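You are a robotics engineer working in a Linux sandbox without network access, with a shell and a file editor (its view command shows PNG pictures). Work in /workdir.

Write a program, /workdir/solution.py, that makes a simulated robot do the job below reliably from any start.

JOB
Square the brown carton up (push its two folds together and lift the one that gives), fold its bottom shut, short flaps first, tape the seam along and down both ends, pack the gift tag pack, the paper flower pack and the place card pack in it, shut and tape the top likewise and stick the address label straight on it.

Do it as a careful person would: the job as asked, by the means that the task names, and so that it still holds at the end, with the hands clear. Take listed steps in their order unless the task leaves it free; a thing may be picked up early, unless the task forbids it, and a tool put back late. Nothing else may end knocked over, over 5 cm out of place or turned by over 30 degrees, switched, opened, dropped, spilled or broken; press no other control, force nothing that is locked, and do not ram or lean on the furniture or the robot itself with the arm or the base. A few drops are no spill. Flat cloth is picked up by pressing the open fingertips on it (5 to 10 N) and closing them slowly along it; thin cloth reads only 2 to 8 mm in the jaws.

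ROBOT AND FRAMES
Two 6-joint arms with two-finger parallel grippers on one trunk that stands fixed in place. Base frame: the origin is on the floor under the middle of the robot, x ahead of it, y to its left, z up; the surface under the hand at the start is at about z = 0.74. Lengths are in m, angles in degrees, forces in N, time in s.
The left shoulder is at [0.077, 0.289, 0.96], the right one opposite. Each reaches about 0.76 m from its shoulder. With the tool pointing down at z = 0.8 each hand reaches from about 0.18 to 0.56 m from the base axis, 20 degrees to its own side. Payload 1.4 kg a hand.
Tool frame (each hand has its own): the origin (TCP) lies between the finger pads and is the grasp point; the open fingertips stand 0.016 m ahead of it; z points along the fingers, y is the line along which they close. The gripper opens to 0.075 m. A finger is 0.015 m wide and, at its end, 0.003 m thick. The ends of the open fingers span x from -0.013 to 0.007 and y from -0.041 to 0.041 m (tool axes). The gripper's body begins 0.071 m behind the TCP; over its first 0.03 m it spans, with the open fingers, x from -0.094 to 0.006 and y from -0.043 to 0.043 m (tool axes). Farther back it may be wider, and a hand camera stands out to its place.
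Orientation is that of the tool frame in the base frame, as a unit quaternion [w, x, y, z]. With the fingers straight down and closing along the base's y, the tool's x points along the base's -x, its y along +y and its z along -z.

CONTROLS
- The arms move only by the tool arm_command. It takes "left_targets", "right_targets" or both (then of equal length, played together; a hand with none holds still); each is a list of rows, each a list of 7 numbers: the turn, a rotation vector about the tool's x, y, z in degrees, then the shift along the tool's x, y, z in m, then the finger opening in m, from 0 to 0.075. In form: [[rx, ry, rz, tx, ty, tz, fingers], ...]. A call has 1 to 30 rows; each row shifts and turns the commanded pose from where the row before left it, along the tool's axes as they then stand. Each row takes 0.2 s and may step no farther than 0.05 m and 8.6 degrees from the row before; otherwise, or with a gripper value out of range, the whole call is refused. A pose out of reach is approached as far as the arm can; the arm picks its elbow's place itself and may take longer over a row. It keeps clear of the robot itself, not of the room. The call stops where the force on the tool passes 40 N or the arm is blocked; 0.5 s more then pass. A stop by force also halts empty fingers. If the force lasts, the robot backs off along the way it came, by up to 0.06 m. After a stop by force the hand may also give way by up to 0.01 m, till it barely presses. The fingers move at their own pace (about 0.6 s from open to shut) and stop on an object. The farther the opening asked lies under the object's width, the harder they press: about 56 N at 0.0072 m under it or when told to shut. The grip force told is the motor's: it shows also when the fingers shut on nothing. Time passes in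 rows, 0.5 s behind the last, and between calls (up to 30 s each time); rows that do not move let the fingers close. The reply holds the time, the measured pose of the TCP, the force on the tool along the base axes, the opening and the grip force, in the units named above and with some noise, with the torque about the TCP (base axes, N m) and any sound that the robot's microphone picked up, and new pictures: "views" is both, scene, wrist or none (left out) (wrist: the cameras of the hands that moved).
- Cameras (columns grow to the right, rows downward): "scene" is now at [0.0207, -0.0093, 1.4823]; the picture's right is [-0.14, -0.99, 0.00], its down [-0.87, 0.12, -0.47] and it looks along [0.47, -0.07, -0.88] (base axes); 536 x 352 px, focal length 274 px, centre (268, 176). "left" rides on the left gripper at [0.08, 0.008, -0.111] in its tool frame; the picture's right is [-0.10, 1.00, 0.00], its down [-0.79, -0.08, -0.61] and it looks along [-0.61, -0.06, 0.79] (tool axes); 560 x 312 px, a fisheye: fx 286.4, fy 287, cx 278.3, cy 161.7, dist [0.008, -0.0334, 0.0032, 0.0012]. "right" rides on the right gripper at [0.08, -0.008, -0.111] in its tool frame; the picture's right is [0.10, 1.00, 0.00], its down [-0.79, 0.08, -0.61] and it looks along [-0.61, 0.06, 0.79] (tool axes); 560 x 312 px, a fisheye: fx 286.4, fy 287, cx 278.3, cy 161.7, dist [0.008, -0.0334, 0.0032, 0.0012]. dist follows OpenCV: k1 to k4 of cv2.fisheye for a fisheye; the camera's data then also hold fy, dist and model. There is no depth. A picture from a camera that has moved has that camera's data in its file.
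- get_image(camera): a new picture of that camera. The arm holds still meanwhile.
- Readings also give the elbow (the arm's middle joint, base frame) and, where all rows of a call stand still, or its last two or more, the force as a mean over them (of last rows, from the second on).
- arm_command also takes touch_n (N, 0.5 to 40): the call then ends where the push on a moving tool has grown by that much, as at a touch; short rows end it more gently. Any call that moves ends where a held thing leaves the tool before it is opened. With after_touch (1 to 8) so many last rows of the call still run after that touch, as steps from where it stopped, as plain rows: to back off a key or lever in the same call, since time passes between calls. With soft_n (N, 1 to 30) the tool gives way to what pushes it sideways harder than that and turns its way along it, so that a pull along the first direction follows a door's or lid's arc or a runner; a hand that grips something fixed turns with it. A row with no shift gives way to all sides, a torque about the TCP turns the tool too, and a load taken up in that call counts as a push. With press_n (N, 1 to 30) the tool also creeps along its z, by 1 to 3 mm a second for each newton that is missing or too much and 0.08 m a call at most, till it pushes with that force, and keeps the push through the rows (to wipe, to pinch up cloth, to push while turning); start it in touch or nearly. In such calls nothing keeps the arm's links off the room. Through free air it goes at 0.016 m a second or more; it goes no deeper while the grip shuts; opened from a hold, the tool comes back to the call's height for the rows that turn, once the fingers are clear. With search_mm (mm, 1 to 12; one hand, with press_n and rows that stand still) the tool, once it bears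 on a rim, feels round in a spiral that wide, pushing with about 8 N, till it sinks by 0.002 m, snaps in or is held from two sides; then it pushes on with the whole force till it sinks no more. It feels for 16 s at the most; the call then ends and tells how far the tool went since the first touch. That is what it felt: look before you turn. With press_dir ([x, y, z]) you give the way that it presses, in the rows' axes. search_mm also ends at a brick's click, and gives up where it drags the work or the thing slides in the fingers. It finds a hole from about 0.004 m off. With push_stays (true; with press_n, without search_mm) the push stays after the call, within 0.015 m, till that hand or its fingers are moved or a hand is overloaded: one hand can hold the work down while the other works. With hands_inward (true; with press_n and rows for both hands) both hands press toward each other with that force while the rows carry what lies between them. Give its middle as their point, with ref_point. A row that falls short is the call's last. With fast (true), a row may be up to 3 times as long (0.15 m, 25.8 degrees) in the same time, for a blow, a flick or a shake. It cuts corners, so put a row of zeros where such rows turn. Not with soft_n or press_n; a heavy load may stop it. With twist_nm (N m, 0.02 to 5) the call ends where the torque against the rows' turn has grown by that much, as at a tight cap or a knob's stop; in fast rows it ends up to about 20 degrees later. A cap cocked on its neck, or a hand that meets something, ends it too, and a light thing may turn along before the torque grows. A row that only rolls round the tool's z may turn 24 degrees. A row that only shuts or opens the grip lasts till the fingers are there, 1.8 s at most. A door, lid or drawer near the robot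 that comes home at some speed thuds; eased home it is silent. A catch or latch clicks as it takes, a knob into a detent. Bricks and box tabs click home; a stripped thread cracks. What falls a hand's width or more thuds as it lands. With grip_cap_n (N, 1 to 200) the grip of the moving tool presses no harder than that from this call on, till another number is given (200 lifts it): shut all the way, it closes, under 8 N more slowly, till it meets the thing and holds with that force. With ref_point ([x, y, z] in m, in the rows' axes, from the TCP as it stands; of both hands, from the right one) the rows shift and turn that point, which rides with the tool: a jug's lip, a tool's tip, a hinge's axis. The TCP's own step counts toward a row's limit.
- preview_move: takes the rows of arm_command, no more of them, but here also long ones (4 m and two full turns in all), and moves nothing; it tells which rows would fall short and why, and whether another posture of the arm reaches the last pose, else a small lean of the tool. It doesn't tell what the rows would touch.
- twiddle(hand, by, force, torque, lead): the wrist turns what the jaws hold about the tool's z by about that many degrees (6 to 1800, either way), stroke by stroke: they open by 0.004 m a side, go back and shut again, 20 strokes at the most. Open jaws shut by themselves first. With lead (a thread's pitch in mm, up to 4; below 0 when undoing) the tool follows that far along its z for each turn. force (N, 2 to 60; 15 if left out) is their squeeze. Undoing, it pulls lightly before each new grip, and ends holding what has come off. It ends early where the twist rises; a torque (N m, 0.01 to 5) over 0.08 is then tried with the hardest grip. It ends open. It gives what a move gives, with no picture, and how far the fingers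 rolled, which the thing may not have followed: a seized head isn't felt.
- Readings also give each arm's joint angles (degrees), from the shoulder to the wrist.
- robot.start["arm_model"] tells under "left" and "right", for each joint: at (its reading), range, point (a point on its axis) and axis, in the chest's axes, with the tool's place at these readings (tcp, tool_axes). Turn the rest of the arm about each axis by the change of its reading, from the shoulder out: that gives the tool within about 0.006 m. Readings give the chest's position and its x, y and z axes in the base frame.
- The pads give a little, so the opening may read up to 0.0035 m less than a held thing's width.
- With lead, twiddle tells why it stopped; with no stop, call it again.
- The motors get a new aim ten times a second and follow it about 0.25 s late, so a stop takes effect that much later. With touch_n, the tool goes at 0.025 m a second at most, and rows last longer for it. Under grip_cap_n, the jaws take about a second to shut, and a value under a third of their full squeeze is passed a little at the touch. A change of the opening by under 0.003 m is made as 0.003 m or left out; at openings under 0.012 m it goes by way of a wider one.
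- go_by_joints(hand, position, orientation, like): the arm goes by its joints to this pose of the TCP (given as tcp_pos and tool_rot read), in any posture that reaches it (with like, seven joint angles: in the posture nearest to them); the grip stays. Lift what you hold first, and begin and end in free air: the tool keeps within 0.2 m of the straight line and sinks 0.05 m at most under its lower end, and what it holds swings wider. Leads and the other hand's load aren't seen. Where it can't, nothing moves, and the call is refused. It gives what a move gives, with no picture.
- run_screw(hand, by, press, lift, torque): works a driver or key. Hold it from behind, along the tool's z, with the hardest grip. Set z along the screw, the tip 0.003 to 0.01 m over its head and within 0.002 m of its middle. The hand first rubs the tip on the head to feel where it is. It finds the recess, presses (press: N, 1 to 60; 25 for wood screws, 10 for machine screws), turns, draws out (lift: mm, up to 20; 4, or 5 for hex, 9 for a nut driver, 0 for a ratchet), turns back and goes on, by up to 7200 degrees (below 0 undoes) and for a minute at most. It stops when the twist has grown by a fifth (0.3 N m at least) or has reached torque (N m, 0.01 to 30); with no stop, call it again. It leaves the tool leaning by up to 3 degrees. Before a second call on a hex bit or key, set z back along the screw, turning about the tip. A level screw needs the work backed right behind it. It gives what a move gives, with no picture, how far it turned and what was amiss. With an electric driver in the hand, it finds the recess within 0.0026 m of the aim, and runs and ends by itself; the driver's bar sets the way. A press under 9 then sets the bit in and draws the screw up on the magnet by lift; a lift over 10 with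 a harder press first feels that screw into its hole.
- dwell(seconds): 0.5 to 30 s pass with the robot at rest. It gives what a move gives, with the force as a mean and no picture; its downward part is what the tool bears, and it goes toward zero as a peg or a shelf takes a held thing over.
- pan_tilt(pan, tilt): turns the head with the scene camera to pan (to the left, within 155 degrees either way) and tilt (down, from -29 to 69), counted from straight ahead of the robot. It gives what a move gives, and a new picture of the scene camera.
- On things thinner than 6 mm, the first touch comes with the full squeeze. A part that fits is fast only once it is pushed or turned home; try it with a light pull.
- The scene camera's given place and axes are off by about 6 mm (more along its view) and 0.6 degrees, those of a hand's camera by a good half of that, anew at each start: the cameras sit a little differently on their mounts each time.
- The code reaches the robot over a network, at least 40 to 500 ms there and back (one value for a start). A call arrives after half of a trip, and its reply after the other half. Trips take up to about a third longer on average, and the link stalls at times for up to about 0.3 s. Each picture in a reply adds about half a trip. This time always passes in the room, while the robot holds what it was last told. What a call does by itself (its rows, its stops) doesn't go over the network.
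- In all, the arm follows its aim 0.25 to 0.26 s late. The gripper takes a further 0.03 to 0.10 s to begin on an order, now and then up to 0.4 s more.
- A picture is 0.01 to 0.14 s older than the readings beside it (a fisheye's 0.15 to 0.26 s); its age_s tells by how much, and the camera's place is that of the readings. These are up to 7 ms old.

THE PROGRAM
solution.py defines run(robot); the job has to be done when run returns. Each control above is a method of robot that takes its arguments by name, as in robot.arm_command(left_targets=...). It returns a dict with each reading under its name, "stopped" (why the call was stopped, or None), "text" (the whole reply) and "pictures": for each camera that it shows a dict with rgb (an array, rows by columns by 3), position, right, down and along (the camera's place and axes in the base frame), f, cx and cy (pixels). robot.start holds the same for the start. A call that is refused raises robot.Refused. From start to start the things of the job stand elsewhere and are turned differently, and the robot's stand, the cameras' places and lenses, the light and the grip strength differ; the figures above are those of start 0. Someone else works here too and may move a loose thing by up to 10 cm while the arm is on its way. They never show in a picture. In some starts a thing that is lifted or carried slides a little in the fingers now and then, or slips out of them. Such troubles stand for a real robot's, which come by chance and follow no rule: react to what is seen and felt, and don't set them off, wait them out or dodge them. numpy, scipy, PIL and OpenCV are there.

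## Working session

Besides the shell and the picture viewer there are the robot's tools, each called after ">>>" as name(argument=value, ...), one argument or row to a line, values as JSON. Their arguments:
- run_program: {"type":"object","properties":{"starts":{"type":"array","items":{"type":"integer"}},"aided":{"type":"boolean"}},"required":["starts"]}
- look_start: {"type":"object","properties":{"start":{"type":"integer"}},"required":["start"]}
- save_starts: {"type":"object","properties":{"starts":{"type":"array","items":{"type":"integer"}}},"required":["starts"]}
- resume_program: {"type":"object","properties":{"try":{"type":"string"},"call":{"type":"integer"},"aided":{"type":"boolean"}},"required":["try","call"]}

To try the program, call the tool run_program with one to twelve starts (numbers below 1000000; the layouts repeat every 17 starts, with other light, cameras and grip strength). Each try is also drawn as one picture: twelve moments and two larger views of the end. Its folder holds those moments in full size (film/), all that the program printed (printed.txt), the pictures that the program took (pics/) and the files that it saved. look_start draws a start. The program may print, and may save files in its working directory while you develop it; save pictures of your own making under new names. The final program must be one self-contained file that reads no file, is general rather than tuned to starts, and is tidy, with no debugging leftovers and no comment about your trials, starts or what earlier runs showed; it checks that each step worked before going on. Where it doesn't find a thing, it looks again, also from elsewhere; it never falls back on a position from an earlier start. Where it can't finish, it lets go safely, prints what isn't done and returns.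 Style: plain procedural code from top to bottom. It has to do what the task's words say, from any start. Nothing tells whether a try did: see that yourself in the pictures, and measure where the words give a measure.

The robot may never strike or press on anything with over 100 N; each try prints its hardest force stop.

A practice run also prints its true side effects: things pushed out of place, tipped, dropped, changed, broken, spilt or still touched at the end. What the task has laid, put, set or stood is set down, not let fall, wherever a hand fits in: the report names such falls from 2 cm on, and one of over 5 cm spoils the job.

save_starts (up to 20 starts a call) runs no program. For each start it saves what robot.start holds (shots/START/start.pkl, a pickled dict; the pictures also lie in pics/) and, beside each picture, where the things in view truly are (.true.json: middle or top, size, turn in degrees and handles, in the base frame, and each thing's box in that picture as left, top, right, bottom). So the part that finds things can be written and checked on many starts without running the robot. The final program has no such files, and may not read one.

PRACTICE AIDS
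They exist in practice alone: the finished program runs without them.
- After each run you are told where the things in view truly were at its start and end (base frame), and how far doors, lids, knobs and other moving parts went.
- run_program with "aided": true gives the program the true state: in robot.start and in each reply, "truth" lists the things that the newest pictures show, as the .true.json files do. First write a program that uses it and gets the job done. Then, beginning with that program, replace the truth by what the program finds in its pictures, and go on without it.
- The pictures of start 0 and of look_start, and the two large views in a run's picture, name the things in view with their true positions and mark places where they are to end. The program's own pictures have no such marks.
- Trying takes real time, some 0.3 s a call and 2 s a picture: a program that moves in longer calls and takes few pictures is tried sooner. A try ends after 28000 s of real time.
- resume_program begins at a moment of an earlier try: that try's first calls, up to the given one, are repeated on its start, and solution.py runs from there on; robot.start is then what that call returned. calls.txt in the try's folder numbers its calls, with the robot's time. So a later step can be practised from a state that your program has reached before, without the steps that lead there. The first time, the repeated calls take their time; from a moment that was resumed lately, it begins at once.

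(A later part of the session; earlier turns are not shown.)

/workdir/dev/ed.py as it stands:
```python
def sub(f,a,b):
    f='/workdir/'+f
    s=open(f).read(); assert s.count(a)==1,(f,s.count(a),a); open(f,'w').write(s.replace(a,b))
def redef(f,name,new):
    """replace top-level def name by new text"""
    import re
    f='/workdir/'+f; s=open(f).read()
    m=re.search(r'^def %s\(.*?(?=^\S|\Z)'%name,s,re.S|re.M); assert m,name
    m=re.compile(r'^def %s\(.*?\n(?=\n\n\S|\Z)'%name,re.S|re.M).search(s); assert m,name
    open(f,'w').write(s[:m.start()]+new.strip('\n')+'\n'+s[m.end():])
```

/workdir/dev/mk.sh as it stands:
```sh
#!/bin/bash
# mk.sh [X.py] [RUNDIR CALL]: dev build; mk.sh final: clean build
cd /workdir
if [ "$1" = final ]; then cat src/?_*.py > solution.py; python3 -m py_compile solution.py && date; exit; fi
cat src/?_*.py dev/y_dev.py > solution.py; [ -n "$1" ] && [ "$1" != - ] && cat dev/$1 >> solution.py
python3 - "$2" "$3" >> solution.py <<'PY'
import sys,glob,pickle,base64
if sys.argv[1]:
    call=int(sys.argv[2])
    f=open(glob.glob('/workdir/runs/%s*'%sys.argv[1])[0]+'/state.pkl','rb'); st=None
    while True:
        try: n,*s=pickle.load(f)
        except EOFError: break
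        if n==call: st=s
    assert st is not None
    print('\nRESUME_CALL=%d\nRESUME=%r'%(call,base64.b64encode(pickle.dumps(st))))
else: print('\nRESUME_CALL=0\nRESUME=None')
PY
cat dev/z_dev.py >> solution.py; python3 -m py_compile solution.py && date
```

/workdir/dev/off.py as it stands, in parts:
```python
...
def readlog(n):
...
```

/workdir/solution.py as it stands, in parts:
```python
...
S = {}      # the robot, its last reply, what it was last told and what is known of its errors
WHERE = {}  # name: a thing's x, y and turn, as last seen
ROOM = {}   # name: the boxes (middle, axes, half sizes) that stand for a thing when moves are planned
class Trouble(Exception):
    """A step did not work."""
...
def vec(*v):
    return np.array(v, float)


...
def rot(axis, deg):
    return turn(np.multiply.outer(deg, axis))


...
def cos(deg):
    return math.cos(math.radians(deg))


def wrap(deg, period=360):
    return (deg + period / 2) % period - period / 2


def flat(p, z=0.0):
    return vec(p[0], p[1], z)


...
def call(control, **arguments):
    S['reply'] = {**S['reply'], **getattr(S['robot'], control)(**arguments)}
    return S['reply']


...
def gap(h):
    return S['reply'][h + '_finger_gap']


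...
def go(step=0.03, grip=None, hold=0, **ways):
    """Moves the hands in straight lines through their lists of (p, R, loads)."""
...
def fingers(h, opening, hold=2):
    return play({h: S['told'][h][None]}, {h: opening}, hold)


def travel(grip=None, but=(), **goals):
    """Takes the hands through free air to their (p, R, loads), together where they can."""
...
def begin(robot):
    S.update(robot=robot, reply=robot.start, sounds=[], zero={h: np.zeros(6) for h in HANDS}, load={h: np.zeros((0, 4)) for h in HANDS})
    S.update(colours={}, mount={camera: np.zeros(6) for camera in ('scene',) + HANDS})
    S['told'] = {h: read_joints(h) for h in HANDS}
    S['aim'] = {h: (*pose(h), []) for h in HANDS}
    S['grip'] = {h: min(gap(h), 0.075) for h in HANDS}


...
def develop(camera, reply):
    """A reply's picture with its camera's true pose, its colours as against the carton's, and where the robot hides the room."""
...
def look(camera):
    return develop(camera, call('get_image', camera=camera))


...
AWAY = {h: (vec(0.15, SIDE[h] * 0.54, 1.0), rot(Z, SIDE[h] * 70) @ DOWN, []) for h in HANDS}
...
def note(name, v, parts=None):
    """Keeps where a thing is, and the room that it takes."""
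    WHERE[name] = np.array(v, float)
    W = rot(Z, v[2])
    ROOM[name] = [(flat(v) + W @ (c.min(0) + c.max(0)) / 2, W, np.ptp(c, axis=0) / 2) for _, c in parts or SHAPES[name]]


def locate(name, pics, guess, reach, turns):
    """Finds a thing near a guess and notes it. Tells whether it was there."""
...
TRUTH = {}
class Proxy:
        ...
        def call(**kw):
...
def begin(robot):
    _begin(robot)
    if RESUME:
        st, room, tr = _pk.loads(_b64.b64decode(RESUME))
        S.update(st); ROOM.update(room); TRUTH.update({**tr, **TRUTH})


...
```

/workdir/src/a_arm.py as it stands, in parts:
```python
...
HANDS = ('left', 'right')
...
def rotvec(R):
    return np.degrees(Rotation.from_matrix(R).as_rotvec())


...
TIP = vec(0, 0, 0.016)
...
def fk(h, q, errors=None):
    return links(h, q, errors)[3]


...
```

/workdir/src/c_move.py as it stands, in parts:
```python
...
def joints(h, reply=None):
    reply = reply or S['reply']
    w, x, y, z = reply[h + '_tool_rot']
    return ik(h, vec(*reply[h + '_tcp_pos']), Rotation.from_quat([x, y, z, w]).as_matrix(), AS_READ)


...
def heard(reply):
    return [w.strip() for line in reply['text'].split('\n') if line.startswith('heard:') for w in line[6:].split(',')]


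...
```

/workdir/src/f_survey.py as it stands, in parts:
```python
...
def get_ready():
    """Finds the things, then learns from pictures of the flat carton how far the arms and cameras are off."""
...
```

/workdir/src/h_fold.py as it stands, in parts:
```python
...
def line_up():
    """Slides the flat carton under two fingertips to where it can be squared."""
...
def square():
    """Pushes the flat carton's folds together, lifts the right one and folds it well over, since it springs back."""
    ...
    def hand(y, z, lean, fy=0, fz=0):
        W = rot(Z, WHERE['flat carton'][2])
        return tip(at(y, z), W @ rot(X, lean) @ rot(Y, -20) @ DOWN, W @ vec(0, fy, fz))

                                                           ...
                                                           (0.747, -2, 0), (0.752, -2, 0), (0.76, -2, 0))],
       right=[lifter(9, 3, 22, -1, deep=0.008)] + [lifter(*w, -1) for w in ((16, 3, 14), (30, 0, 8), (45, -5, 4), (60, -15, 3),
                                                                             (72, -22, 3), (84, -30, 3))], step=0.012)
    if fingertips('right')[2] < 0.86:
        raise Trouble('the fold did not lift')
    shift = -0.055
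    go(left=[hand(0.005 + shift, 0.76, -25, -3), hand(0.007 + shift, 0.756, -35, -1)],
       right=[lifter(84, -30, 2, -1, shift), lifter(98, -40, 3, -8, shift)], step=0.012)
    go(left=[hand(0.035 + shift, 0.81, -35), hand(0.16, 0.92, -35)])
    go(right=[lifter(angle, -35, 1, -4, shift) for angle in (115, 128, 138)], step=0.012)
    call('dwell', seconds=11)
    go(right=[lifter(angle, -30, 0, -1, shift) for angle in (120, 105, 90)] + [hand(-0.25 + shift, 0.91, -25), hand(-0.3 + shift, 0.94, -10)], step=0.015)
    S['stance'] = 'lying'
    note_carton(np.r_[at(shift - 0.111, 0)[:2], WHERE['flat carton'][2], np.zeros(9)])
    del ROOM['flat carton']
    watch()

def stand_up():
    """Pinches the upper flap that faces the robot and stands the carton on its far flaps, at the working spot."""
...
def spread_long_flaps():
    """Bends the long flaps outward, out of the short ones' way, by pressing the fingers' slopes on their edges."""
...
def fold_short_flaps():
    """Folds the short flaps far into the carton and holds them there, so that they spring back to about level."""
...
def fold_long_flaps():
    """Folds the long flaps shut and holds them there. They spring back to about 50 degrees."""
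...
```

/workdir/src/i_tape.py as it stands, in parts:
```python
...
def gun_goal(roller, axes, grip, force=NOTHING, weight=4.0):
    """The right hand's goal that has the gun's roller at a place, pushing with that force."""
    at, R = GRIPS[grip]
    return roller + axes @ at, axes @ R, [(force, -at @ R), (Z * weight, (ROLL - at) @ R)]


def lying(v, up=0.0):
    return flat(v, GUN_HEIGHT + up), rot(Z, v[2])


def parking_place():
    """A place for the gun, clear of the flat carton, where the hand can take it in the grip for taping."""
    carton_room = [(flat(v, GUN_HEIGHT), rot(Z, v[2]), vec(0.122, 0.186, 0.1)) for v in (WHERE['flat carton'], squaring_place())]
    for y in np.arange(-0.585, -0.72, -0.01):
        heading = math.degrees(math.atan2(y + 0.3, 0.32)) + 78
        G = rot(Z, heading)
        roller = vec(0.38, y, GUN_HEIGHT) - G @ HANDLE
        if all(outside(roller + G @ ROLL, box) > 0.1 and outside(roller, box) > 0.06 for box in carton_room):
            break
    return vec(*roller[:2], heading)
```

```bash
cd /workdir; python3 - <<'EOF'
exec(open('dev/ed.py').read())
sub('src/i_tape.py',"box) > 0.1 and","box) > 0.115 and")
sub('src/h_fold.py',"go(left=[hand(0.035 + shift, 0.81, -35), hand(0.16, 0.92, -35)])","go(left=[hand(0.02 + shift, 0.82, -25), hand(0.06 + shift, 0.89, -25), hand(0.16, 0.94, -25)])")
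s=open('src/f_survey.py').read()
s+='''

def find_again(name):
    """Takes the hands out of the way and looks for a thing all over the table."""
    travel(**AWAY)
    for pan, tilt in ((-15, 60), (-40, 56), (10, 64)):
        found = locate(name, [develop('scene', call('pan_tilt', pan=pan, tilt=tilt))], WHERE[name], 0.35, np.arange(-180, 180, 15))
        if found:
            break
    if pan != -15:
        call('pan_tilt', pan=-15, tilt=60)
    if not found:
        raise Trouble('the %s is not found' % name)


def reach_over(h, name, hover):
    """Brings a hand to the goal that hover() gives for a thing, and finds that with the hand's camera."""
    for _ in range(4):
        before = WHERE[name]
        travel(grip=0.075, **{h: hover()})
        fingers(h, 0.075, hold=0)
        if not locate(name, [look(h)], before, 0.11, (-24, -12, 0, 12, 24)):
            find_again(name)
        elif np.all(np.abs(WHERE[name] - before) < (0.025, 0.025, 20)):
            return
    raise Trouble('the %s is not where it was seen' % name)
'''
open('src/f_survey.py','w').write(s)
s=open('src/i_tape.py').read()
s+='''

def take_gun(grip):
    def goal(up, ahead=0.0, weight=0.0):
        roller, axes = lying(WHERE['gun'], up)
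        return gun_goal(roller + axes @ X * ahead, axes, grip, weight=weight)
    for _ in range(3):
        reach_over('right', 'gun', lambda: goal(0.14, 0.04))
        go(right=[goal(0.06), goal(0)], step=0.025)
        fingers('right', 0.0)
        if 0.017 < gap('right') < 0.027:
            del ROOM['gun']
            go(right=[goal(0.05, weight=4)], step=0.02)
            return
        fingers('right', 0.075)
        go(right=[goal(0.1)])
    raise Trouble('the tape gun cannot be gripped')


def lay_gun(v, grip):
    go(right=[gun_goal(*lying(v, 0.05), grip)], step=0.035)
    go(right=[gun_goal(*lying(v, 0.008), grip), gun_goal(*lying(v), grip, weight=0)], step=0.014)
    fingers('right', 0.06)
    go(right=[gun_goal(*lying(v, 0.1), grip, weight=0)])
    note('gun', v)
'''
open('src/i_tape.py','w').write(s)
EOF
cat > dev/diag.py <<'EOF'


def cmp_carton(tag):
    T = TRUTH; c = T['brown carton']; v = WHERE['carton']
    a = [t['now'] if 'back' not in n else 180 - t['now'] for n, t in T.items() if n.endswith('wall')]
    fl = ' '.join(sorted(['%s%s%.0f' % (n.split()[2][0], n.split()[3][0].upper(), t['now']) for n, t in T.items() if 'flap' in n], key=lambda s: s[1] + s[0]))
    if S['stance'] == 'lying':
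        m = flat(c['centre']) + rot(Z, c['yaw']) @ X * 0.076 * cos(a[0])
    else:
        m = flat(c['centre']) + rot(Z, c['yaw']) @ Y * (0.0755 if c['centre'][2] > 0.83 else -0.0755)
    print('#%d t%.0f %s err %s %.1f sh %.1f/%.1f fl %s | %s %s' % (S['robot'].n, S['reply']['t'], tag, ((v[:2] - m[:2]) * 1000).round().astype(int), wrap(v[2] - c['yaw'] - 90, 180), v[3], a[0] - 90, v[4:].round().astype(int), fl, S['seen'][1:]), v[:3].round(3))


def cmp_thing(name):
    v = WHERE[name]
    if name == 'gun':
        t = TRUTH['blue tape gun']; m = flat(t['centre']) + rot(Z, t['yaw']) @ vec(0.141, -0.05, 0); d = wrap(v[2] - t['yaw'])
    elif name == 'flat carton':
        t = TRUTH['brown carton']; m = flat(t['centre']) - rot(Z, t['yaw'] + 90) @ Y * 0.075; d = wrap(v[2] - t['yaw'] - 90)
    elif name == 'feeder':
        t = TRUTH['address label']; m = flat(t['centre']) + rot(Z, t['yaw'] + 90) @ X * 0.033; d = wrap(v[2] - t['yaw'] - 90)
    else:
        t = TRUTH[name]; m = vec(*t['centre']); d = wrap(v[2] - t['yaw'], 180)
    print('#%d %s err %s %.1f' % (S['robot'].n, name[:6], ((v[:2] - m[:2]) * 1000).round().astype(int), d), S['seen'][1:], v.round(3))


_watch, _reach_over, _has_moved, _ffc = watch, reach_over, has_moved, find_flat_carton


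def watch(*a, **k):
    import sys
    try:
        _watch(*a, **k)
    finally:
        if 'brown carton' in TRUTH: cmp_carton(sys._getframe(1).f_code.co_name)


def reach_over(h, name, hover):
    _reach_over(h, name, hover)
    if TRUTH: cmp_thing(name)


def find_flat_carton():
    _ffc()
    if TRUTH: cmp_thing('flat carton')


def has_moved(*a):
    r = _has_moved(*a)
    if r or S['seen'][1] < 0.3: print('has_moved', r, S['seen'])
    return r
EOF
sed -i 's#cat src/?_\*.py dev/y_dev.py > solution.py;#cat src/?_*.py dev/y_dev.py dev/diag.py > solution.py;#' dev/mk.sh
cat > dev/r1.py <<'EOF'


def run(robot):
    begin(robot)
    get_ready()
    cmp_thing('flat carton')
    park = parking_place()
    take_gun('to carry')
    lay_gun(park, 'to carry')
    line_up()
    square()
    stand_up()
    spread_long_flaps()
    watch(flaps=[8, 8] + [3] * 6)
    print('deep', fold_short_flaps())
    watch()
    print('shut', fold_long_flaps())
    watch(flaps=[8, 8] + [3] * 6)
EOF
dev/mk.sh r1.py
```

```text
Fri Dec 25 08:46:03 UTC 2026
```

>>> run_program(
  starts=[0,3,9,10],
  aided=true,
)

```text
start 0: the program crashed; ended at 195 s after 100 calls; force stops 1, the hardest at 46 N; side effects: order carton front bottom is still touched; picture: runs/065_start0/film.png
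truly, at the start (base frame, m): brown carton middle [0.417, -0.15, 0.742], turned -90.0 degrees; gift tag pack middle [0.37, 0.026, 0.752], turned 28.0 degrees; brown carton inside top [0.377, -0.15, 0.818], turned -90.0 degrees; paper flower pack middle [0.328, 0.137, 0.757], turned -158.0 degrees; place card pack middle [0.443, 0.137, 0.755], turned -147.0 degrees; address label middle [0.544, 0.1, 0.815], turned -90.0 degrees; brown carton front bottom flap middle [0.333, -0.15, 0.742], turned to 0.0 degrees (shut 90.0, open 0.0); brown carton left bottom flap middle [0.337, -0.115, 0.748], turned to 0.0 degrees (shut 90.0, open 0.0); brown carton back bottom flap middle [0.333, -0.3, 0.751], turned to 0.0 degrees (shut 90.0, open 0.0); brown carton left wall middle [0.417, -0.115, 0.748], turned to 2.0 degrees (shut 90.0, open 0.0); brown carton back wall middle [0.417, -0.3, 0.751], turned to 178.0 degrees (shut 90.0, open 0.0); brown carton front top flap middle [0.501, -0.15, 0.742], turned to 0.0 degrees (shut 90.0, open 0.0); brown carton left top flap middle [0.497, -0.115, 0.748], turned to 0.0 degrees (shut 90.0, open 0.0); brown carton back top flap middle [0.501, -0.3, 0.751], turned to 0.0 degrees (shut 90.0, open 0.0); label feeder middle [0.577, 0.1, 0.777], turned -90.0 degrees; blue tape gun middle [0.457, -0.515, 0.769], turned 0.0 degrees
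truly, at the end (base frame, m): brown carton middle [0.359, -0.161, 0.861], turned -87.0 degrees; gift tag pack middle [0.37, 0.026, 0.752], turned 28.0 degrees; brown carton inside top [0.436, -0.157, 0.901], turned -87.0 degrees; paper flower pack middle [0.328, 0.137, 0.757], turned -158.0 degrees; place card pack middle [0.443, 0.137, 0.755], turned -147.0 degrees; address label middle [0.544, 0.1, 0.815], turned -90.0 degrees; brown carton back bottom flap middle [0.512, -0.155, 0.945], turned to 1.5 degrees (shut 90.0, open 0.0); brown carton front bottom flap middle [0.367, -0.16, 0.944], turned to 12.6 degrees (shut 90.0, open 0.0); brown carton left bottom flap middle [0.432, -0.084, 0.909], turned to 81.0 degrees (shut 90.0, open 0.0); brown carton right bottom flap middle [0.44, -0.232, 0.907], turned to 83.6 degrees (shut 90.0, open 0.0); brown carton back wall middle [0.513, -0.155, 0.861], turned to 90.9 degrees (shut 90.0, open 0.0); brown carton right wall middle [0.442, -0.27, 0.861], turned to 89.1 degrees (shut 90.0, open 0.0); brown carton left wall middle [0.43, -0.046, 0.861], turned to 89.1 degrees (shut 90.0, open 0.0); brown carton front top flap middle [0.358, -0.161, 0.778], turned to -0.9 degrees (shut 90.0, open 0.0); brown carton back top flap middle [0.512, -0.155, 0.778], turned to 1.7 degrees (shut 90.0, open 0.0); brown carton right top flap middle [0.442, -0.27, 0.781], turned to 0.0 degrees (shut 90.0, open 0.0)
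truly, parts that move: brown carton front bottom flap turns from 90 (shut) to 0 (open) degrees: 0 at the start, -22.8 to 15.9 on the way, 12.6 at the end; brown carton left bottom flap turns from 90 (shut) to 0 (open) degrees: 0 at the start, 0 to 135.9 on the way, 81 at the end; brown carton back bottom flap turns from 90 (shut) to 0 (open) degrees: 0 at the start, -28.4 to 15.9 on the way, 1.5 at the end; brown carton left wall turns from 90 (shut) to 0 (open) degrees: 2 at the start, 2 to 135 on the way, 89.1 at the end; brown carton back wall turns from 90 (shut) to 0 (open) degrees: 178 at the start, 45 to 178 on the way, 90.9 at the end; brown carton front top flap turns from 90 (shut) to 0 (open) degrees: 0 at the start, -1.6 to 1.5 on the way, -0.9 at the end; brown carton left top flap turns from 90 (shut) to 0 (open) degrees: 0 at the start, 0 to 0 on the way, -0 at the end; brown carton back top flap turns from 90 (shut) to 0 (open) degrees: 0 at the start, 0 to 2.6 on the way, 1.7 at the end
#41 flat c err [-4 -2] 0.1 (0.62, np.float64(0.77)) [ 0.413 -0.227  0.057]
#44 gun err [5 0] 0.3 (0.65, np.float64(0.34)) [ 0.603 -0.565  0.275]
#65 t123 square err [ 2 -2] -0.8 sh 2.8/2.4 fl [ 1  0  0 -1  2  0  0  0] | bB0 fB0 lB-0 rB0 bT0 fT0 lT-0 rT0 (0.62, np.float64(0.62)) [ 0.422 -0.184 -0.838]
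#78 t149 stand_up err [ 4 -3] -0.9 sh 0.6/0.1 fl [ 6 -1  2  1  0  1 -1  0] | bB1 fB0 lB-0 rB0 bT0 fT2 lT-0 rT0 (0.67, np.float64(0.58)) [ 0.429 -0.17   1.073]
#86 t164 run err [ 4 -3] -1.4 sh 0.0/0.3 fl [ -9 -10   5   1   0   0  -1   0] | bB-12 fB-9 lB-0 rB0 bT1 fT1 lT-0 rT0 (0.66, np.float64(0.55)) [ 0.429 -0.17   0.573]
deep True
#96 t185 run err [ 3 -2] -0.9 sh 0.2/-0.5 fl [ -6 -10  88  88   0  -1   0   0] | bB-12 fB-9 lB81 rB84 bT2 fT-0 lT-0 rT0 (0.66, np.float64(0.52)) [ 0.43  -0.169  1.088]
  #100 ['both:372', 'fold_long_flaps:1072'] stopped in row 7 (right hand): the force on the tool passed its limit at 46 N (the readings are from after the stop); the commanded pose is now the me
Traceback (most recent call last):
  File "solution.py", line 1262, in run
    _run(p)
    ~~~~^^^
  File "solution.py", line 1199, in run
    print('shut', fold_long_flaps())
                  ~~~~~~~~~~~~~~~^^
  File "solution.py", line 1072, in fold_long_flaps
    both(goal, [(32, 3, 8), (45, 2, 7), (60, 1, 7), (75, 0.5, 7), (90, 0, 8)], step=0.01)
    ~~~~^^^^^^^^^^^^^^^^^^^^^^^^^^^^^^^^^^^^^^^^^^^^^^^^^^^^^^^^^^^^^^^^^^^^^^^^^^^^^^^^^
  File "solution.py", line 372, in both
    go(**{h: [goal(h, *stage) for stage in stages] for h in HANDS}, **options)
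    ~~^^^^^^^^^^^^^^^^^^^^^^^^^^^^^^^^^^^^^^^^^^^^^^^^^^^^^^^^^^^^^^^^^^^^^^^^
  File "solution.py", line 337, in go
    play({h: np.array(orders[h]) for h in ways}, None if grip is None else dict.fromkeys(ways, grip), hold)
    ~~~~^^^^^^^^^^^^^^^^^^^^^^^^^^^^^^^^^^^^^^^^^^^^^^^^^^^^^^^^^^^^^^^^^^^^^^^^^^^^^^^^^^^^^^^^^^^^^^^^^^^
  File "solution.py", line 282, in play
    raise Trouble(reply['stopped'] or 'a move is out of reach')
<run_path>.Trouble: stopped in row 7 (right hand): the force on the tool passed its limit at 46 N (the readings are from after the stop); the commanded pose is now the measured one

start 3: the program crashed; ended at 131 s after 64 calls; force stops 1, the hardest at 53 N; side effects: none; picture: runs/065_start3/film.png
truly, at the start (base frame, m): brown carton middle [0.323, -0.203, 0.742], turned -59.0 degrees; gift tag pack middle [0.259, 0.058, 0.752], turned -83.0 degrees; brown carton inside top [0.289, -0.223, 0.818], turned -59.0 degrees; paper flower pack middle [0.283, 0.206, 0.757], turned 104.0 degrees; place card pack middle [0.387, 0.127, 0.755], turned -81.0 degrees; address label middle [0.498, 0.131, 0.815], turned -94.0 degrees; brown carton left wall middle [0.305, -0.173, 0.748], turned to 2.0 degrees (shut 90.0, open 0.0); brown carton left bottom flap middle [0.236, -0.213, 0.748], turned to 0.0 degrees (shut 90.0, open 0.0); brown carton front bottom flap middle [0.251, -0.246, 0.742], turned to 0.0 degrees (shut 90.0, open 0.0); brown carton left top flap middle [0.374, -0.132, 0.748], turned to 0.0 degrees (shut 90.0, open 0.0); brown carton back wall middle [0.399, -0.332, 0.751], turned to 178.0 degrees (shut 90.0, open 0.0); brown carton front top flap middle [0.395, -0.16, 0.742], turned to 0.0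 degrees (shut 90.0, open 0.0); brown carton back bottom flap middle [0.327, -0.375, 0.751], turned to 0.0 degrees (shut 90.0, open 0.0); brown carton back top flap middle [0.471, -0.289, 0.751], turned to 0.0 degrees (shut 90.0, open 0.0); label feeder middle [0.531, 0.129, 0.777], turned -94.0 degrees; blue tape gun middle [0.49, -0.538, 0.769], turned 11.0 degrees
truly, at the end (base frame, m): brown carton middle [0.385, -0.173, 0.742], turned -86.0 degrees; gift tag pack middle [0.259, 0.058, 0.752], turned -83.0 degrees; brown carton inside top [0.346, -0.176, 0.818], turned -86.0 degrees; paper flower pack middle [0.283, 0.206, 0.757], turned 104.0 degrees; place card pack middle [0.387, 0.127, 0.755], turned -81.0 degrees; address label middle [0.498, 0.131, 0.815], turned -94.0 degrees; brown carton left wall middle [0.383, -0.138, 0.748], turned to 2.0 degrees (shut 90.0, open 0.0); brown carton left bottom flap middle [0.303, -0.144, 0.748], turned to 0.3 degrees (shut 90.0, open 0.0); brown carton left top flap middle [0.463, -0.133, 0.748], turned to 0.3 degrees (shut 90.0, open 0.0); brown carton front bottom flap middle [0.302, -0.179, 0.742], turned to 0.0 degrees (shut 90.0, open 0.0); brown carton front top flap middle [0.469, -0.167, 0.742], turned to 0.0 degrees (shut 90.0, open 0.0); brown carton back wall middle [0.396, -0.323, 0.751], turned to 178.0 degrees (shut 90.0, open 0.0); brown carton back bottom flap middle [0.312, -0.329, 0.751], turned to 0.4 degrees (shut 90.0, open 0.0); brown carton back top flap middle [0.48, -0.317, 0.751], turned to 0.4 degrees (shut 90.0, open 0.0); label feeder middle [0.531, 0.129, 0.777], turned -94.0 degrees; blue tape gun middle [0.414, -0.604, 0.769], turned 31.0 degrees
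truly, parts that move: brown carton left wall turns from 90 (shut) to 0 (open) degrees: 2 at the start, 2 to 2.4 on the way, 2 at the end; brown carton left bottom flap turns from 90 (shut) to 0 (open) degrees: 0 at the start, 0 to 0.3 on the way, 0.3 at the end; brown carton front bottom flap turns from 90 (shut) to 0 (open) degrees: 0 at the start, -0.1 to 0.1 on the way, 0 at the end; brown carton left top flap turns from 90 (shut) to 0 (open) degrees: 0 at the start, 0 to 0.3 on the way, 0.3 at the end; brown carton back wall turns from 90 (shut) to 0 (open) degrees: 178 at the start, 177.6 to 178 on the way, 178 at the end; brown carton front top flap turns from 90 (shut) to 0 (open) degrees: 0 at the start, -0.2 to 0.1 on the way, 0 at the end; brown carton back bottom flap turns from 90 (shut) to 0 (open) degrees: 0 at the start, 0 to 0.6 on the way, 0.4 at the end; brown carton back top flap turns from 90 (shut) to 0 (open) degrees: 0 at the start, 0 to 0.4 on the way, 0.4 at the end
#41 flat c err [1 2] -0.7 (0.53, np.float64(0.5)) [ 0.363 -0.266 30.335]
#44 gun err [ 4 -3] -1.1 (0.65, np.float64(0.25)) [ 0.642 -0.563  9.92 ]
#58 flat c err [3 2] -0.0 (0.91, np.float64(0.94)) [ 0.395 -0.269  4.982]
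  #64 ['square:978', 'run:1193'] stopped in row 9 (left hand): the force on the tool passed its limit at 53 N (the readings are from after the stop); the commanded pose is now the mea
Traceback (most recent call last):
  File "solution.py", line 1262, in run
    _run(p)
    ~~~~^^^
  File "solution.py", line 1193, in run
    square()
    ~~~~~~^^
  File "solution.py", line 978, in square
    go(left=[hand(0.005 + shift, 0.76, -25, -3), hand(0.007 + shift, 0.756, -35, -1)],
    ~~^^^^^^^^^^^^^^^^^^^^^^^^^^^^^^^^^^^^^^^^^^^^^^^^^^^^^^^^^^^^^^^^^^^^^^^^^^^^^^^^
  File "solution.py", line 337, in go
    play({h: np.array(orders[h]) for h in ways}, None if grip is None else dict.fromkeys(ways, grip), hold)
    ~~~~^^^^^^^^^^^^^^^^^^^^^^^^^^^^^^^^^^^^^^^^^^^^^^^^^^^^^^^^^^^^^^^^^^^^^^^^^^^^^^^^^^^^^^^^^^^^^^^^^^^
  File "solution.py", line 282, in play
    raise Trouble(reply['stopped'] or 'a move is out of reach')
<run_path>.Trouble: stopped in row 9 (left hand): the force on the tool passed its limit at 53 N (the readings are from after the stop); the commanded pose is now the measured one

start 9: the program crashed; ended at 79 s after 46 calls; force stops 1, the hardest at 40 N; side effects: order gun is still touched; picture: runs/065_start9/film.png
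truly, at the start (base frame, m): brown carton middle [0.499, -0.193, 0.742], turned -118.0 degrees; gift tag pack middle [0.366, -0.004, 0.752], turned -171.0 degrees; brown carton inside top [0.464, -0.175, 0.818], turned -118.0 degrees; paper flower pack middle [0.404, 0.136, 0.757], turned -117.0 degrees; place card pack middle [0.512, 0.03, 0.755], turned -94.0 degrees; address label middle [0.621, 0.046, 0.815], turned -59.0 degrees; brown carton back bottom flap middle [0.355, -0.287, 0.751], turned to 0.0 degrees (shut 90.0, open 0.0); brown carton front bottom flap middle [0.425, -0.154, 0.742], turned to 0.0 degrees (shut 90.0, open 0.0); brown carton right bottom flap middle [0.342, -0.32, 0.744], turned to -0.0 degrees (shut 90.0, open 0.0); brown carton left bottom flap middle [0.445, -0.125, 0.748], turned to 0.0 degrees (shut 90.0, open 0.0); brown carton back wall middle [0.429, -0.326, 0.751], turned to 178.0 degrees (shut 90.0, open 0.0); brown carton left wall middle [0.515, -0.162, 0.748], turned to 2.0 degrees (shut 90.0, open 0.0); brown carton back top flap middle [0.503, -0.365, 0.751], turned to 0.0 degrees (shut 90.0, open 0.0); brown carton front top flap middle [0.573, -0.232, 0.742], turned to 0.0 degrees (shut 90.0, open 0.0); brown carton left top flap middle [0.586, -0.199, 0.748], turned to 0.0 degrees (shut 90.0, open 0.0)
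truly, at the end (base frame, m): brown carton middle [0.499, -0.193, 0.742], turned -118.0 degrees; gift tag pack middle [0.366, -0.004, 0.752], turned -171.0 degrees; brown carton inside top [0.464, -0.175, 0.818], turned -118.0 degrees; paper flower pack middle [0.404, 0.136, 0.757], turned -117.0 degrees; place card pack middle [0.512, 0.03, 0.755], turned -94.0 degrees; address label middle [0.621, 0.046, 0.815], turned -59.0 degrees; blue tape gun middle [0.554, -0.562, 0.769], turned 16.0 degrees; brown carton right top flap middle [0.484, -0.394, 0.744], turned to -0.0 degrees (shut 90.0, open 0.0); brown carton back top flap middle [0.503, -0.365, 0.751], turned to 0.0 degrees (shut 90.0, open 0.0); brown carton right wall middle [0.413, -0.357, 0.744], turned to 2.0 degrees (shut 90.0, open 0.0); brown carton back wall middle [0.429, -0.326, 0.751], turned to 178.0 degrees (shut 90.0, open 0.0); brown carton back bottom flap middle [0.355, -0.287, 0.751], turned to 0.0 degrees (shut 90.0, open 0.0); brown carton front top flap middle [0.573, -0.232, 0.742], turned to 0.0 degrees (shut 90.0, open 0.0); brown carton left top flap middle [0.586, -0.199, 0.748], turned to 0.0 degrees (shut 90.0, open 0.0); brown carton left wall middle [0.515, -0.162, 0.748], turned to 2.0 degrees (shut 90.0, open 0.0); brown carton front bottom flap middle [0.425, -0.154, 0.742], turned to 0.0 degrees (shut 90.0, open 0.0)
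truly, parts that move: brown carton back bottom flap turns from 90 (shut) to 0 (open) degrees: 0 at the start, 0 to 0 on the way, 0 at the end; brown carton front bottom flap turns from 90 (shut) to 0 (open) degrees: 0 at the start, 0 to 0 on the way, 0 at the end; brown carton right bottom flap turns from 90 (shut) to 0 (open) degrees: -0 at the start, -0 to -0 on the way, -0 at the end; brown carton left bottom flap turns from 90 (shut) to 0 (open) degrees: 0 at the start, 0 to 0 on the way, 0 at the end; brown carton back wall turns from 90 (shut) to 0 (open) degrees: 178 at the start, 178 to 178 on the way, 178 at the end; brown carton left wall turns from 90 (shut) to 0 (open) degrees: 2 at the start, 2 to 2 on the way, 2 at the end; brown carton back top flap turns from 90 (shut) to 0 (open) degrees: 0 at the start, 0 to 0 on the way, 0 at the end; brown carton front top flap turns from 90 (shut) to 0 (open) degrees: 0 at the start, 0 to 0 on the way, 0 at the end
#41 flat c err [5 0] 0.1 (0.65, np.float64(0.75)) [  0.469  -0.259 -27.893]
#44 gun err [6 5] 2.5 (0.62, np.float64(0.28)) [ 0.712 -0.584 22.531]
  #46 ['fingers:341', 'take_gun:1115'] stopped in row 1 (right hand): the force on the tool passed its limit at 40 N (the readings are from after the stop); the commanded pose is now the me
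Traceback (most recent call last):
  File "solution.py", line 1262, in run
    _run(p)
    ~~~~^^^
  File "solution.py", line 1190, in run
    take_gun('to carry')
    ~~~~~~~~^^^^^^^^^^^^
  File "solution.py", line 1115, in take_gun
    fingers('right', 0.0)
    ~~~~~~~^^^^^^^^^^^^^^
  File "solution.py", line 341, in fingers
    play({h: S['told'][h][None]}, {h: opening}, hold)
    ~~~~^^^^^^^^^^^^^^^^^^^^^^^^^^^^^^^^^^^^^^^^^^^^^
  File "solution.py", line 282, in play
    raise Trouble(reply['stopped'] or 'a move is out of reach')
<run_path>.Trouble: stopped in row 1 (right hand): the force on the tool passed its limit at 40 N (the readings are from after the stop); the commanded pose is now the measured one

start 10: the program crashed; ended at 70 s after 45 calls; force stops 1, the hardest at 40 N; side effects: none; picture: runs/065_start10/film.png
truly, at the start (base frame, m): brown carton middle [0.458, -0.274, 0.742], turned -79.0 degrees; gift tag pack middle [0.345, -0.056, 0.752], turned -29.0 degrees; brown carton inside top [0.419, -0.282, 0.818], turned -79.0 degrees; paper flower pack middle [0.305, 0.096, 0.757], turned 27.0 degrees; place card pack middle [0.433, 0.087, 0.755], turned -105.0 degrees; address label middle [0.572, 0.095, 0.815], turned -84.0 degrees; brown carton left bottom flap middle [0.373, -0.255, 0.748], turned to 0.0 degrees (shut 90.0, open 0.0); brown carton front bottom flap middle [0.375, -0.29, 0.742], turned to 0.0 degrees (shut 90.0, open 0.0); brown carton left wall middle [0.451, -0.24, 0.748], turned to 2.0 degrees (shut 90.0, open 0.0); brown carton back bottom flap middle [0.404, -0.437, 0.751], turned to 0.0 degrees (shut 90.0, open 0.0); brown carton back wall middle [0.486, -0.421, 0.751], turned to 178.0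 degrees (shut 90.0, open 0.0); brown carton left top flap middle [0.529, -0.224, 0.748], turned to 0.0 degrees (shut 90.0, open 0.0); brown carton front top flap middle [0.54, -0.258, 0.742], turned to 0.0 degrees (shut 90.0, open 0.0); brown carton back top flap middle [0.569, -0.405, 0.751], turned to 0.0 degrees (shut 90.0, open 0.0)
truly, at the end (base frame, m): brown carton middle [0.458, -0.274, 0.742], turned -79.0 degrees; gift tag pack middle [0.345, -0.056, 0.752], turned -29.0 degrees; brown carton inside top [0.419, -0.282, 0.818], turned -79.0 degrees; paper flower pack middle [0.305, 0.096, 0.757], turned 27.0 degrees; place card pack middle [0.433, 0.087, 0.755], turned -105.0 degrees; address label middle [0.572, 0.095, 0.815], turned -84.0 degrees; blue tape gun middle [0.55, -0.593, 0.769], turned 15.0 degrees; brown carton right wall middle [0.493, -0.456, 0.744], turned to 2.0 degrees (shut 90.0, open 0.0); brown carton right bottom flap middle [0.415, -0.471, 0.744], turned to -0.0 degrees (shut 90.0, open 0.0); brown carton back wall middle [0.486, -0.421, 0.751], turned to 178.0 degrees (shut 90.0, open 0.0); brown carton back bottom flap middle [0.404, -0.437, 0.751], turned to 0.0 degrees (shut 90.0, open 0.0); brown carton back top flap middle [0.569, -0.405, 0.751], turned to 0.0 degrees (shut 90.0, open 0.0); brown carton front bottom flap middle [0.375, -0.29, 0.742], turned to 0.0 degrees (shut 90.0, open 0.0); brown carton front top flap middle [0.54, -0.258, 0.742], turned to 0.0 degrees (shut 90.0, open 0.0); brown carton left wall middle [0.451, -0.24, 0.748], turned to 2.0 degrees (shut 90.0, open 0.0); brown carton left bottom flap middle [0.373, -0.255, 0.748], turned to 0.0 degrees (shut 90.0, open 0.0)
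truly, parts that move: brown carton left bottom flap turns from 90 (shut) to 0 (open) degrees: 0 at the start, 0 to 0 on the way, 0 at the end; brown carton front bottom flap turns from 90 (shut) to 0 (open) degrees: 0 at the start, 0 to 0 on the way, 0 at the end; brown carton left wall turns from 90 (shut) to 0 (open) degrees: 2 at the start, 2 to 2 on the way, 2 at the end; brown carton back bottom flap turns from 90 (shut) to 0 (open) degrees: 0 at the start, 0 to 0 on the way, 0 at the end; brown carton back wall turns from 90 (shut) to 0 (open) degrees: 178 at the start, 178 to 178 on the way, 178 at the end; brown carton left top flap turns from 90 (shut) to 0 (open) degrees: 0 at the start, 0 to 0 on the way, 0 at the end; brown carton front top flap turns from 90 (shut) to 0 (open) degrees: 0 at the start, 0 to 0 on the way, 0 at the end; brown carton back top flap turns from 90 (shut) to 0 (open) degrees: 0 at the start, 0 to 0 on the way, 0 at the end
#41 flat c err [-2  3] 0.4 (0.6, np.float64(0.55)) [ 0.47  -0.345 11.409]
#44 gun err [4 5] -0.1 (0.67, np.float64(0.33)) [ 0.703 -0.6   14.927]
  #45 ['take_gun:1114', 'run:1190'] stopped in row 7 (right hand): the force on the tool passed its limit at 40 N (the readings are from after the stop); the commanded pose is now the me
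Traceback (most recent call last):
  File "solution.py", line 1262, in run
    _run(p)
    ~~~~^^^
  File "solution.py", line 1190, in run
    take_gun('to carry')
    ~~~~~~~~^^^^^^^^^^^^
  File "solution.py", line 1114, in take_gun
    go(right=[goal(0.06), goal(0)], step=0.025)
    ~~^^^^^^^^^^^^^^^^^^^^^^^^^^^^^^^^^^^^^^^^^
  File "solution.py", line 337, in go
    play({h: np.array(orders[h]) for h in ways}, None if grip is None else dict.fromkeys(ways, grip), hold)
    ~~~~^^^^^^^^^^^^^^^^^^^^^^^^^^^^^^^^^^^^^^^^^^^^^^^^^^^^^^^^^^^^^^^^^^^^^^^^^^^^^^^^^^^^^^^^^^^^^^^^^^^
  File "solution.py", line 282, in play
    raise Trouble(reply['stopped'] or 'a move is out of reach')
<run_path>.Trouble: stopped in row 7 (right hand): the force on the tool passed its limit at 40 N (the readings are from after the stop); the commanded pose is now the measured one
```

```bash
cd /workdir; cat > dev/lg.py <<'EOF'
# lg.py RUN from to : per call, aim-vs-reached tip, forces, joints
exec(open('/workdir/dev/off.py').read())
import sys
L=readlog(sys.argv[1]); a,b=int(sys.argv[2]),int(sys.argv[3])
for e in L:
    if a<=e['n']<=b and e['name'] in('arm_command','dwell'):
        S['errors']=e['errors']; out=[]
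        for h in HANDS:
            if e['name']=='dwell' or h+'_targets' in e['kw']:
                q=joints(h,e['reply']); p,R=fk(h,q); P,Q,_=e['aim'][h]; t=p+R@TIP
                out.append('%s tip %s d%s r%.0f F%s g%.4f q%s'%(h[0],t.round(3),((t-P-Q@TIP)*1000).round().astype(int),np.linalg.norm(rotvec(R@Q.T)),np.round(e['reply'][h+'_ft_force']).astype(int),e['reply'][h+'_finger_gap'],q.round().astype(int)[1:4]))
        print(e['n'],[t for t in e['tags'] if t.split(':')[0] not in ('call','play','go','both')][0],' | '.join(out),heard(e['reply']) or '')
EOF
python3 dev/lg.py 065_start3 59 64; python3 dev/lg.py 065_start0 51 60; python3 dev/lg.py 065_start0 89 92; python3 dev/lg.py 065_start9 42 46; python3 dev/lg.py 065_start10 42 46;  python3 dev/lg.py 065_start3 45 58; cat dev/v.py | head -30
```

```text
59 travel:366 l tip [ 0.378 -0.078  0.801] d[  28 -142 -133] r29 F[ 2 -3  0] g0.0000 q[38 95 21] | r tip [ 0.411 -0.466  0.8  ] d[  61  130 -134] r21 F[ 3 -1 -1] g0.0000 q[ 27 109  28] 
61 square:968 l tip [ 0.379 -0.077  0.75 ] d[ 0 -1  0] r0 F[-1  0  2] g0.0000 q[44 98 12] | r tip [ 0.411 -0.464  0.751] d[-1  0  1] r0 F[0 0 1] g0.0000 q[ 34 112  18] 
62 square:969 l tip [ 0.378 -0.086  0.745] d[-1 -6  2] r2 F[-3 21  7] g0.0000 q[46 97 11] | r tip [ 0.402 -0.44   0.739] d[-8  7 -2] r3 F[  2 -25   1] g0.0000 q[ 34 116  16] 
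63 square:971 l tip [ 0.372 -0.042  0.743] d[ -7  38 -17] r9 F[ 4  6 -5] g0.0000 q[44 97 20] | r tip [ 0.396 -0.363  0.916] d[ -3 -41  30] r14 F[  0 -19  10] g0.0000 q[  8 119  34] 
64 square:978 l tip [ 0.369 -0.046  0.74 ] d[-14  86 -16] r27 F[-2  4 10] g0.0003 q[46 94 24] | r tip [ 0.397 -0.395  0.909] d[ -5 -53  21] r6 F[ 0  0 -1] g0.0000 q[  8 122  27] 
51 lay_gun:1129 r tip [ 0.364 -0.616  0.846] d[-1 -1 -2] r0 F[ 2 -1 -1] g0.0599 q[40 77 60] 
52 travel:366 l tip [ 0.411 -0.034  0.799] d[ 256 -569 -185] r71 F[-4  4  0] g0.0000 q[ 35 100  15] | r tip [ 0.411 -0.42   0.803] d[ 46 195 -45] r40 F[-2  1  1] g0.0000 q[ 20 119  20] 
54 square:968 l tip [ 0.41  -0.034  0.75 ] d[-3  0  0] r0 F[0 0 2] g0.0000 q[ 42 103   6] | r tip [ 0.413 -0.423  0.751] d[0 0 1] r0 F[0 1 2] g0.0000 q[ 28 121   9] 
55 square:969 l tip [ 0.407 -0.039  0.743] d[-6 -2  0] r2 F[-4 21  9] g0.0000 q[ 43 101   6] | r tip [ 0.41  -0.4    0.741] d[-3  6  0] r3 F[  1 -27   0] g0.0000 q[ 29 123   7] 
56 square:971 l tip [ 0.411 -0.034  0.755] d[-2  3 -5] r1 F[ 1  2 -3] g0.0000 q[ 41 101   8] | r tip [ 0.416 -0.28   0.888] d[2 1 1] r1 F[-3 -4  0] g0.0000 q[ 15 109  40] 
57 square:978 l tip [ 0.411 -0.086  0.751] d[-2  4 -5] r1 F[-2  3 -1] g0.0000 q[ 45 104  -9] | r tip [ 0.416 -0.294  0.886] d[ 2  5 -2] r1 F[-1 -2 11] g0.0000 q[ 18 110  40] 
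58 square:980 l tip [0.415 0.119 0.939] d[ 2  1 -1] r0 F[-2  0  0] g0.0000 q[  8 106  36] 
59 square:981 r tip [ 0.412 -0.206  0.838] d[-1  1  0] r1 F[-2 -4  4] g0.0000 q[ 30 101  45] 
60 square:982 l tip [0.415 0.118 0.939] d[ 2  0 -1] r0 F[0 0 0] g0.0000 q[  8 106  35] | r tip [ 0.412 -0.206  0.838] d[-1  1  0] r1 F[-1 -3  5] g0.0000 q[ 30 101  45] 
89 fold_short_flaps:1053 l tip [ 0.428 -0.029  0.953] d[ 0 -1  0] r0 F[-3  2 -1] g0.0000 q[18 97 23] | r tip [ 0.43  -0.313  0.952] d[-1  0 -1] r4 F[-3  2 -2] g0.0000 q[17 93 73] 
90 fold_short_flaps:1054 l tip [ 0.432 -0.106  0.86 ] d[  3 -11   6] r3 F[-2  0  1] g0.0000 q[42 73 33] | r tip [ 0.432 -0.238  0.858] d[3 8 3] r2 F[0 2 2] g0.0000 q[ 12 117  34] 
91 fold_short_flaps:1055 l tip [ 0.431 -0.106  0.86 ] d[  3 -11   6] r3 F[-1 -1  1] g0.0000 q[42 73 33] | r tip [ 0.432 -0.238  0.857] d[3 8 3] r2 F[1 2 2] g0.0000 q[ 12 117  33] 
92 fold_short_flaps:1057 l tip [ 0.429 -0.066  1.007] d[ 1 -2 -2] r0 F[-4  2 -3] g0.0000 q[23 77 38] | r tip [ 0.43  -0.276  1.008] d[0 0 0] r0 F[-1  0 -1] g0.0000 q[13 84 80] 
42 travel:366 r tip [ 0.555 -0.595  0.83 ] d[ 410  -48 -149] r88 F[0 1 1] g0.0749 q[73 22 67] 
43 fingers:341 r tip [ 0.555 -0.594  0.827] d[ 13  22 -61] r22 F[1 0 1] g0.0749 q[74 20 68] 
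45 take_gun:1114 r tip [ 0.504 -0.622  0.744] d[ 1 13 -4] r12 F[-2  0 26] g0.0749 q[82 22 68] 
46 fingers:341 r tip [ 0.498 -0.602  0.743] d[-5 33 -5] r10 F[-3  2  4] g0.0217 q[83 19 73] 
42 travel:366 r tip [ 0.54  -0.59   0.833] d[ 389  -46 -148] r78 F[-2  2  1] g0.0750 q[74 17 73] 
43 fingers:341 r tip [ 0.541 -0.59   0.833] d[ 13  15 -55] r18 F[-1  1  0] g0.0750 q[74 17 72] 
45 take_gun:1114 r tip [ 0.492 -0.614  0.742] d[ 3  9 -6] r8 F[ 2 -1  2] g0.0750 q[82 20 71] 
45 take_gun:1114 r tip [ 0.425 -0.567  0.751] d[-1  0  3] r0 F[-1  0  1] g0.0751 q[58 66 54] 
46 fingers:341 r tip [ 0.425 -0.567  0.749] d[-1  0  1] r0 F[ 4 -2  2] g0.0219 q[58 67 54] 
47 take_gun:1118 r tip [ 0.426 -0.567  0.797] d[ 0  0 -1] r0 F[ 0  0 -6] g0.0219 q[55 62 62] 
48 lay_gun:1126 r tip [ 0.365 -0.653  0.798] d[0 1 0] r0 F[ 6 -6 -5] g0.0219 q[53 66 61] 
49 lay_gun:1127 r tip [ 0.363 -0.656  0.75 ] d[-1 -2  2] r1 F[ 3 -3  4] g0.0219 q[56 70 52] 
50 fingers:341 r tip [ 0.363 -0.656  0.75 ] d[-2 -2  2] r1 F[-1  1 -1] g0.0597 q[56 70 52] 
51 lay_gun:1129 r tip [ 0.363 -0.654  0.847] d[-1  0 -1] r0 F[ 1 -1 -2] g0.0597 q[50 59 70] 
52 travel:366 l tip [ 0.303 -0.161  0.799] d[ 153 -711 -184] r75 F[-2  4  1] g0.0000 q[46 80 32] | r tip [ 0.423 -0.37   0.799] d[ 58 285 -49] r40 F[ 0  0 -1] g0.0000 q[ 33 101  40] 
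54 line_up:935 l tip [ 0.299 -0.154  0.746] d[-3  8 -3] r2 F[ 0  4 14] g0.0000 q[52 82 26] | r tip [ 0.422 -0.373  0.751] d[-2 -3  2] r1 F[-2 -2 17] g0.0000 q[ 40 104  31] 
55 line_up:936 l tip [ 0.392 -0.138  0.746] d[-9  8 -3] r3 F[-6  2 12] g0.0000 q[63 60 39] | r tip [ 0.402 -0.39   0.751] d[-17  -4   2] r4 F[ 0 -2 15] g0.0000 q[ 40 103  35] 
56 line_up:937 l tip [ 0.401 -0.147  0.798] d[-1 -1 -2] r1 F[ 0  0 -1] g0.0000 q[59 56 44] | r tip [ 0.417 -0.387  0.799] d[-1 -2 -1] r0 F[ 0  1 -2] g0.0000 q[ 34 100  41] 
57 travel:366 l tip [0.351 0.063 0.932] d[-50 209 132] r23 F[ 4 -4  1] g0.0000 q[33 68 80] | r tip [ 0.349 -0.595  0.935] d[ -70 -209  135] r23 F[-5  4 -2] g0.0000 q[41 55 83] 
#!/usr/bin/env python3
"""v.py run cols scale sel... ; run = number or 'last'; sel = index into the sorted pictures (after the start's), a:b range, f<k> film; optional @x0,y0,x1,y1"""
import sys, os, glob
from PIL import Image, ImageDraw
run, cols, sc = sys.argv[1], int(sys.argv[2]), float(sys.argv[3])
d = sorted(glob.glob('/workdir/runs/*'))[-1] if run=='last' else glob.glob('/workdir/runs/%03d_*'%int(run))[0]
allp=[f for f in sorted(glob.glob(d+'/pics/*.png')) if not os.path.basename(f).startswith('000_')]
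film=sorted(glob.glob(d+'/film/*.png'))
ims=[]
if os.path.exists('/workdir/pics/a.png'): os.remove('/workdir/pics/a.png')
for s in sys.argv[4:]:
    crop=None
    if '@' in s:
        s,c=s.split('@'); crop=[int(v) for v in c.split(',')]
    src=allp
    if s[0]=='f': src=film; s=s[1:]
    elif s[0] in 'slr':
        src=[f for f in allp if {'s':'scene','l':'left','r':'right'}[s[0]] in os.path.basename(f)]; s=s[1:]
    elif s[0]=='u':
        src=sorted(f for f in glob.glob(d+'/*.png')+glob.glob(d+'/*.jpg') if not f.endswith('film.png')); s=s[1:]
    fs = src[slice(*[int(v) if v else None for v in s.split(':')])] if ':' in s else [src[int(s)]]
    for f in fs:
        im=Image.open(f).convert('RGB')
        if crop: im=im.crop(crop)
        im=im.resize((int(im.width*sc),int(im.height*sc)),Image.LANCZOS)
        n=os.path.basename(f)[:-4]
        dr=ImageDraw.Draw(im); dr.rectangle([0,0,6*len(n)+4,12],fill=(0,0,0)); dr.text((2,0),n,fill=(255,255,0))
        ims.append(im)
w=max(i.width for i in ims); h=max(i.height for i in ims)
rows=(len(ims)+cols-1)//cols
```

```bash
cd /workdir; sed -i 's#glob.glob(.\/workdir\/runs\/%03d_\*.%int(run))\[0\]#glob.glob("/workdir/runs/%s*"%(run if "_" in run else "%03d_"%int(run)))[0]#' dev/v.py; ls runs/065_start3/film; python3 dev/v.py 065_start3 2 0.8 f10 f11 s-1 s-2
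```

```text
00_0s.png
01_11s.png
02_22s.png
03_36s.png
04_49s.png
05_65s.png
06_78s.png
07_91s.png
08_107s.png
09_114s.png
10_119s.png
11_131s.png
/workdir/runs/065_start3 18 (1024, 640)
```

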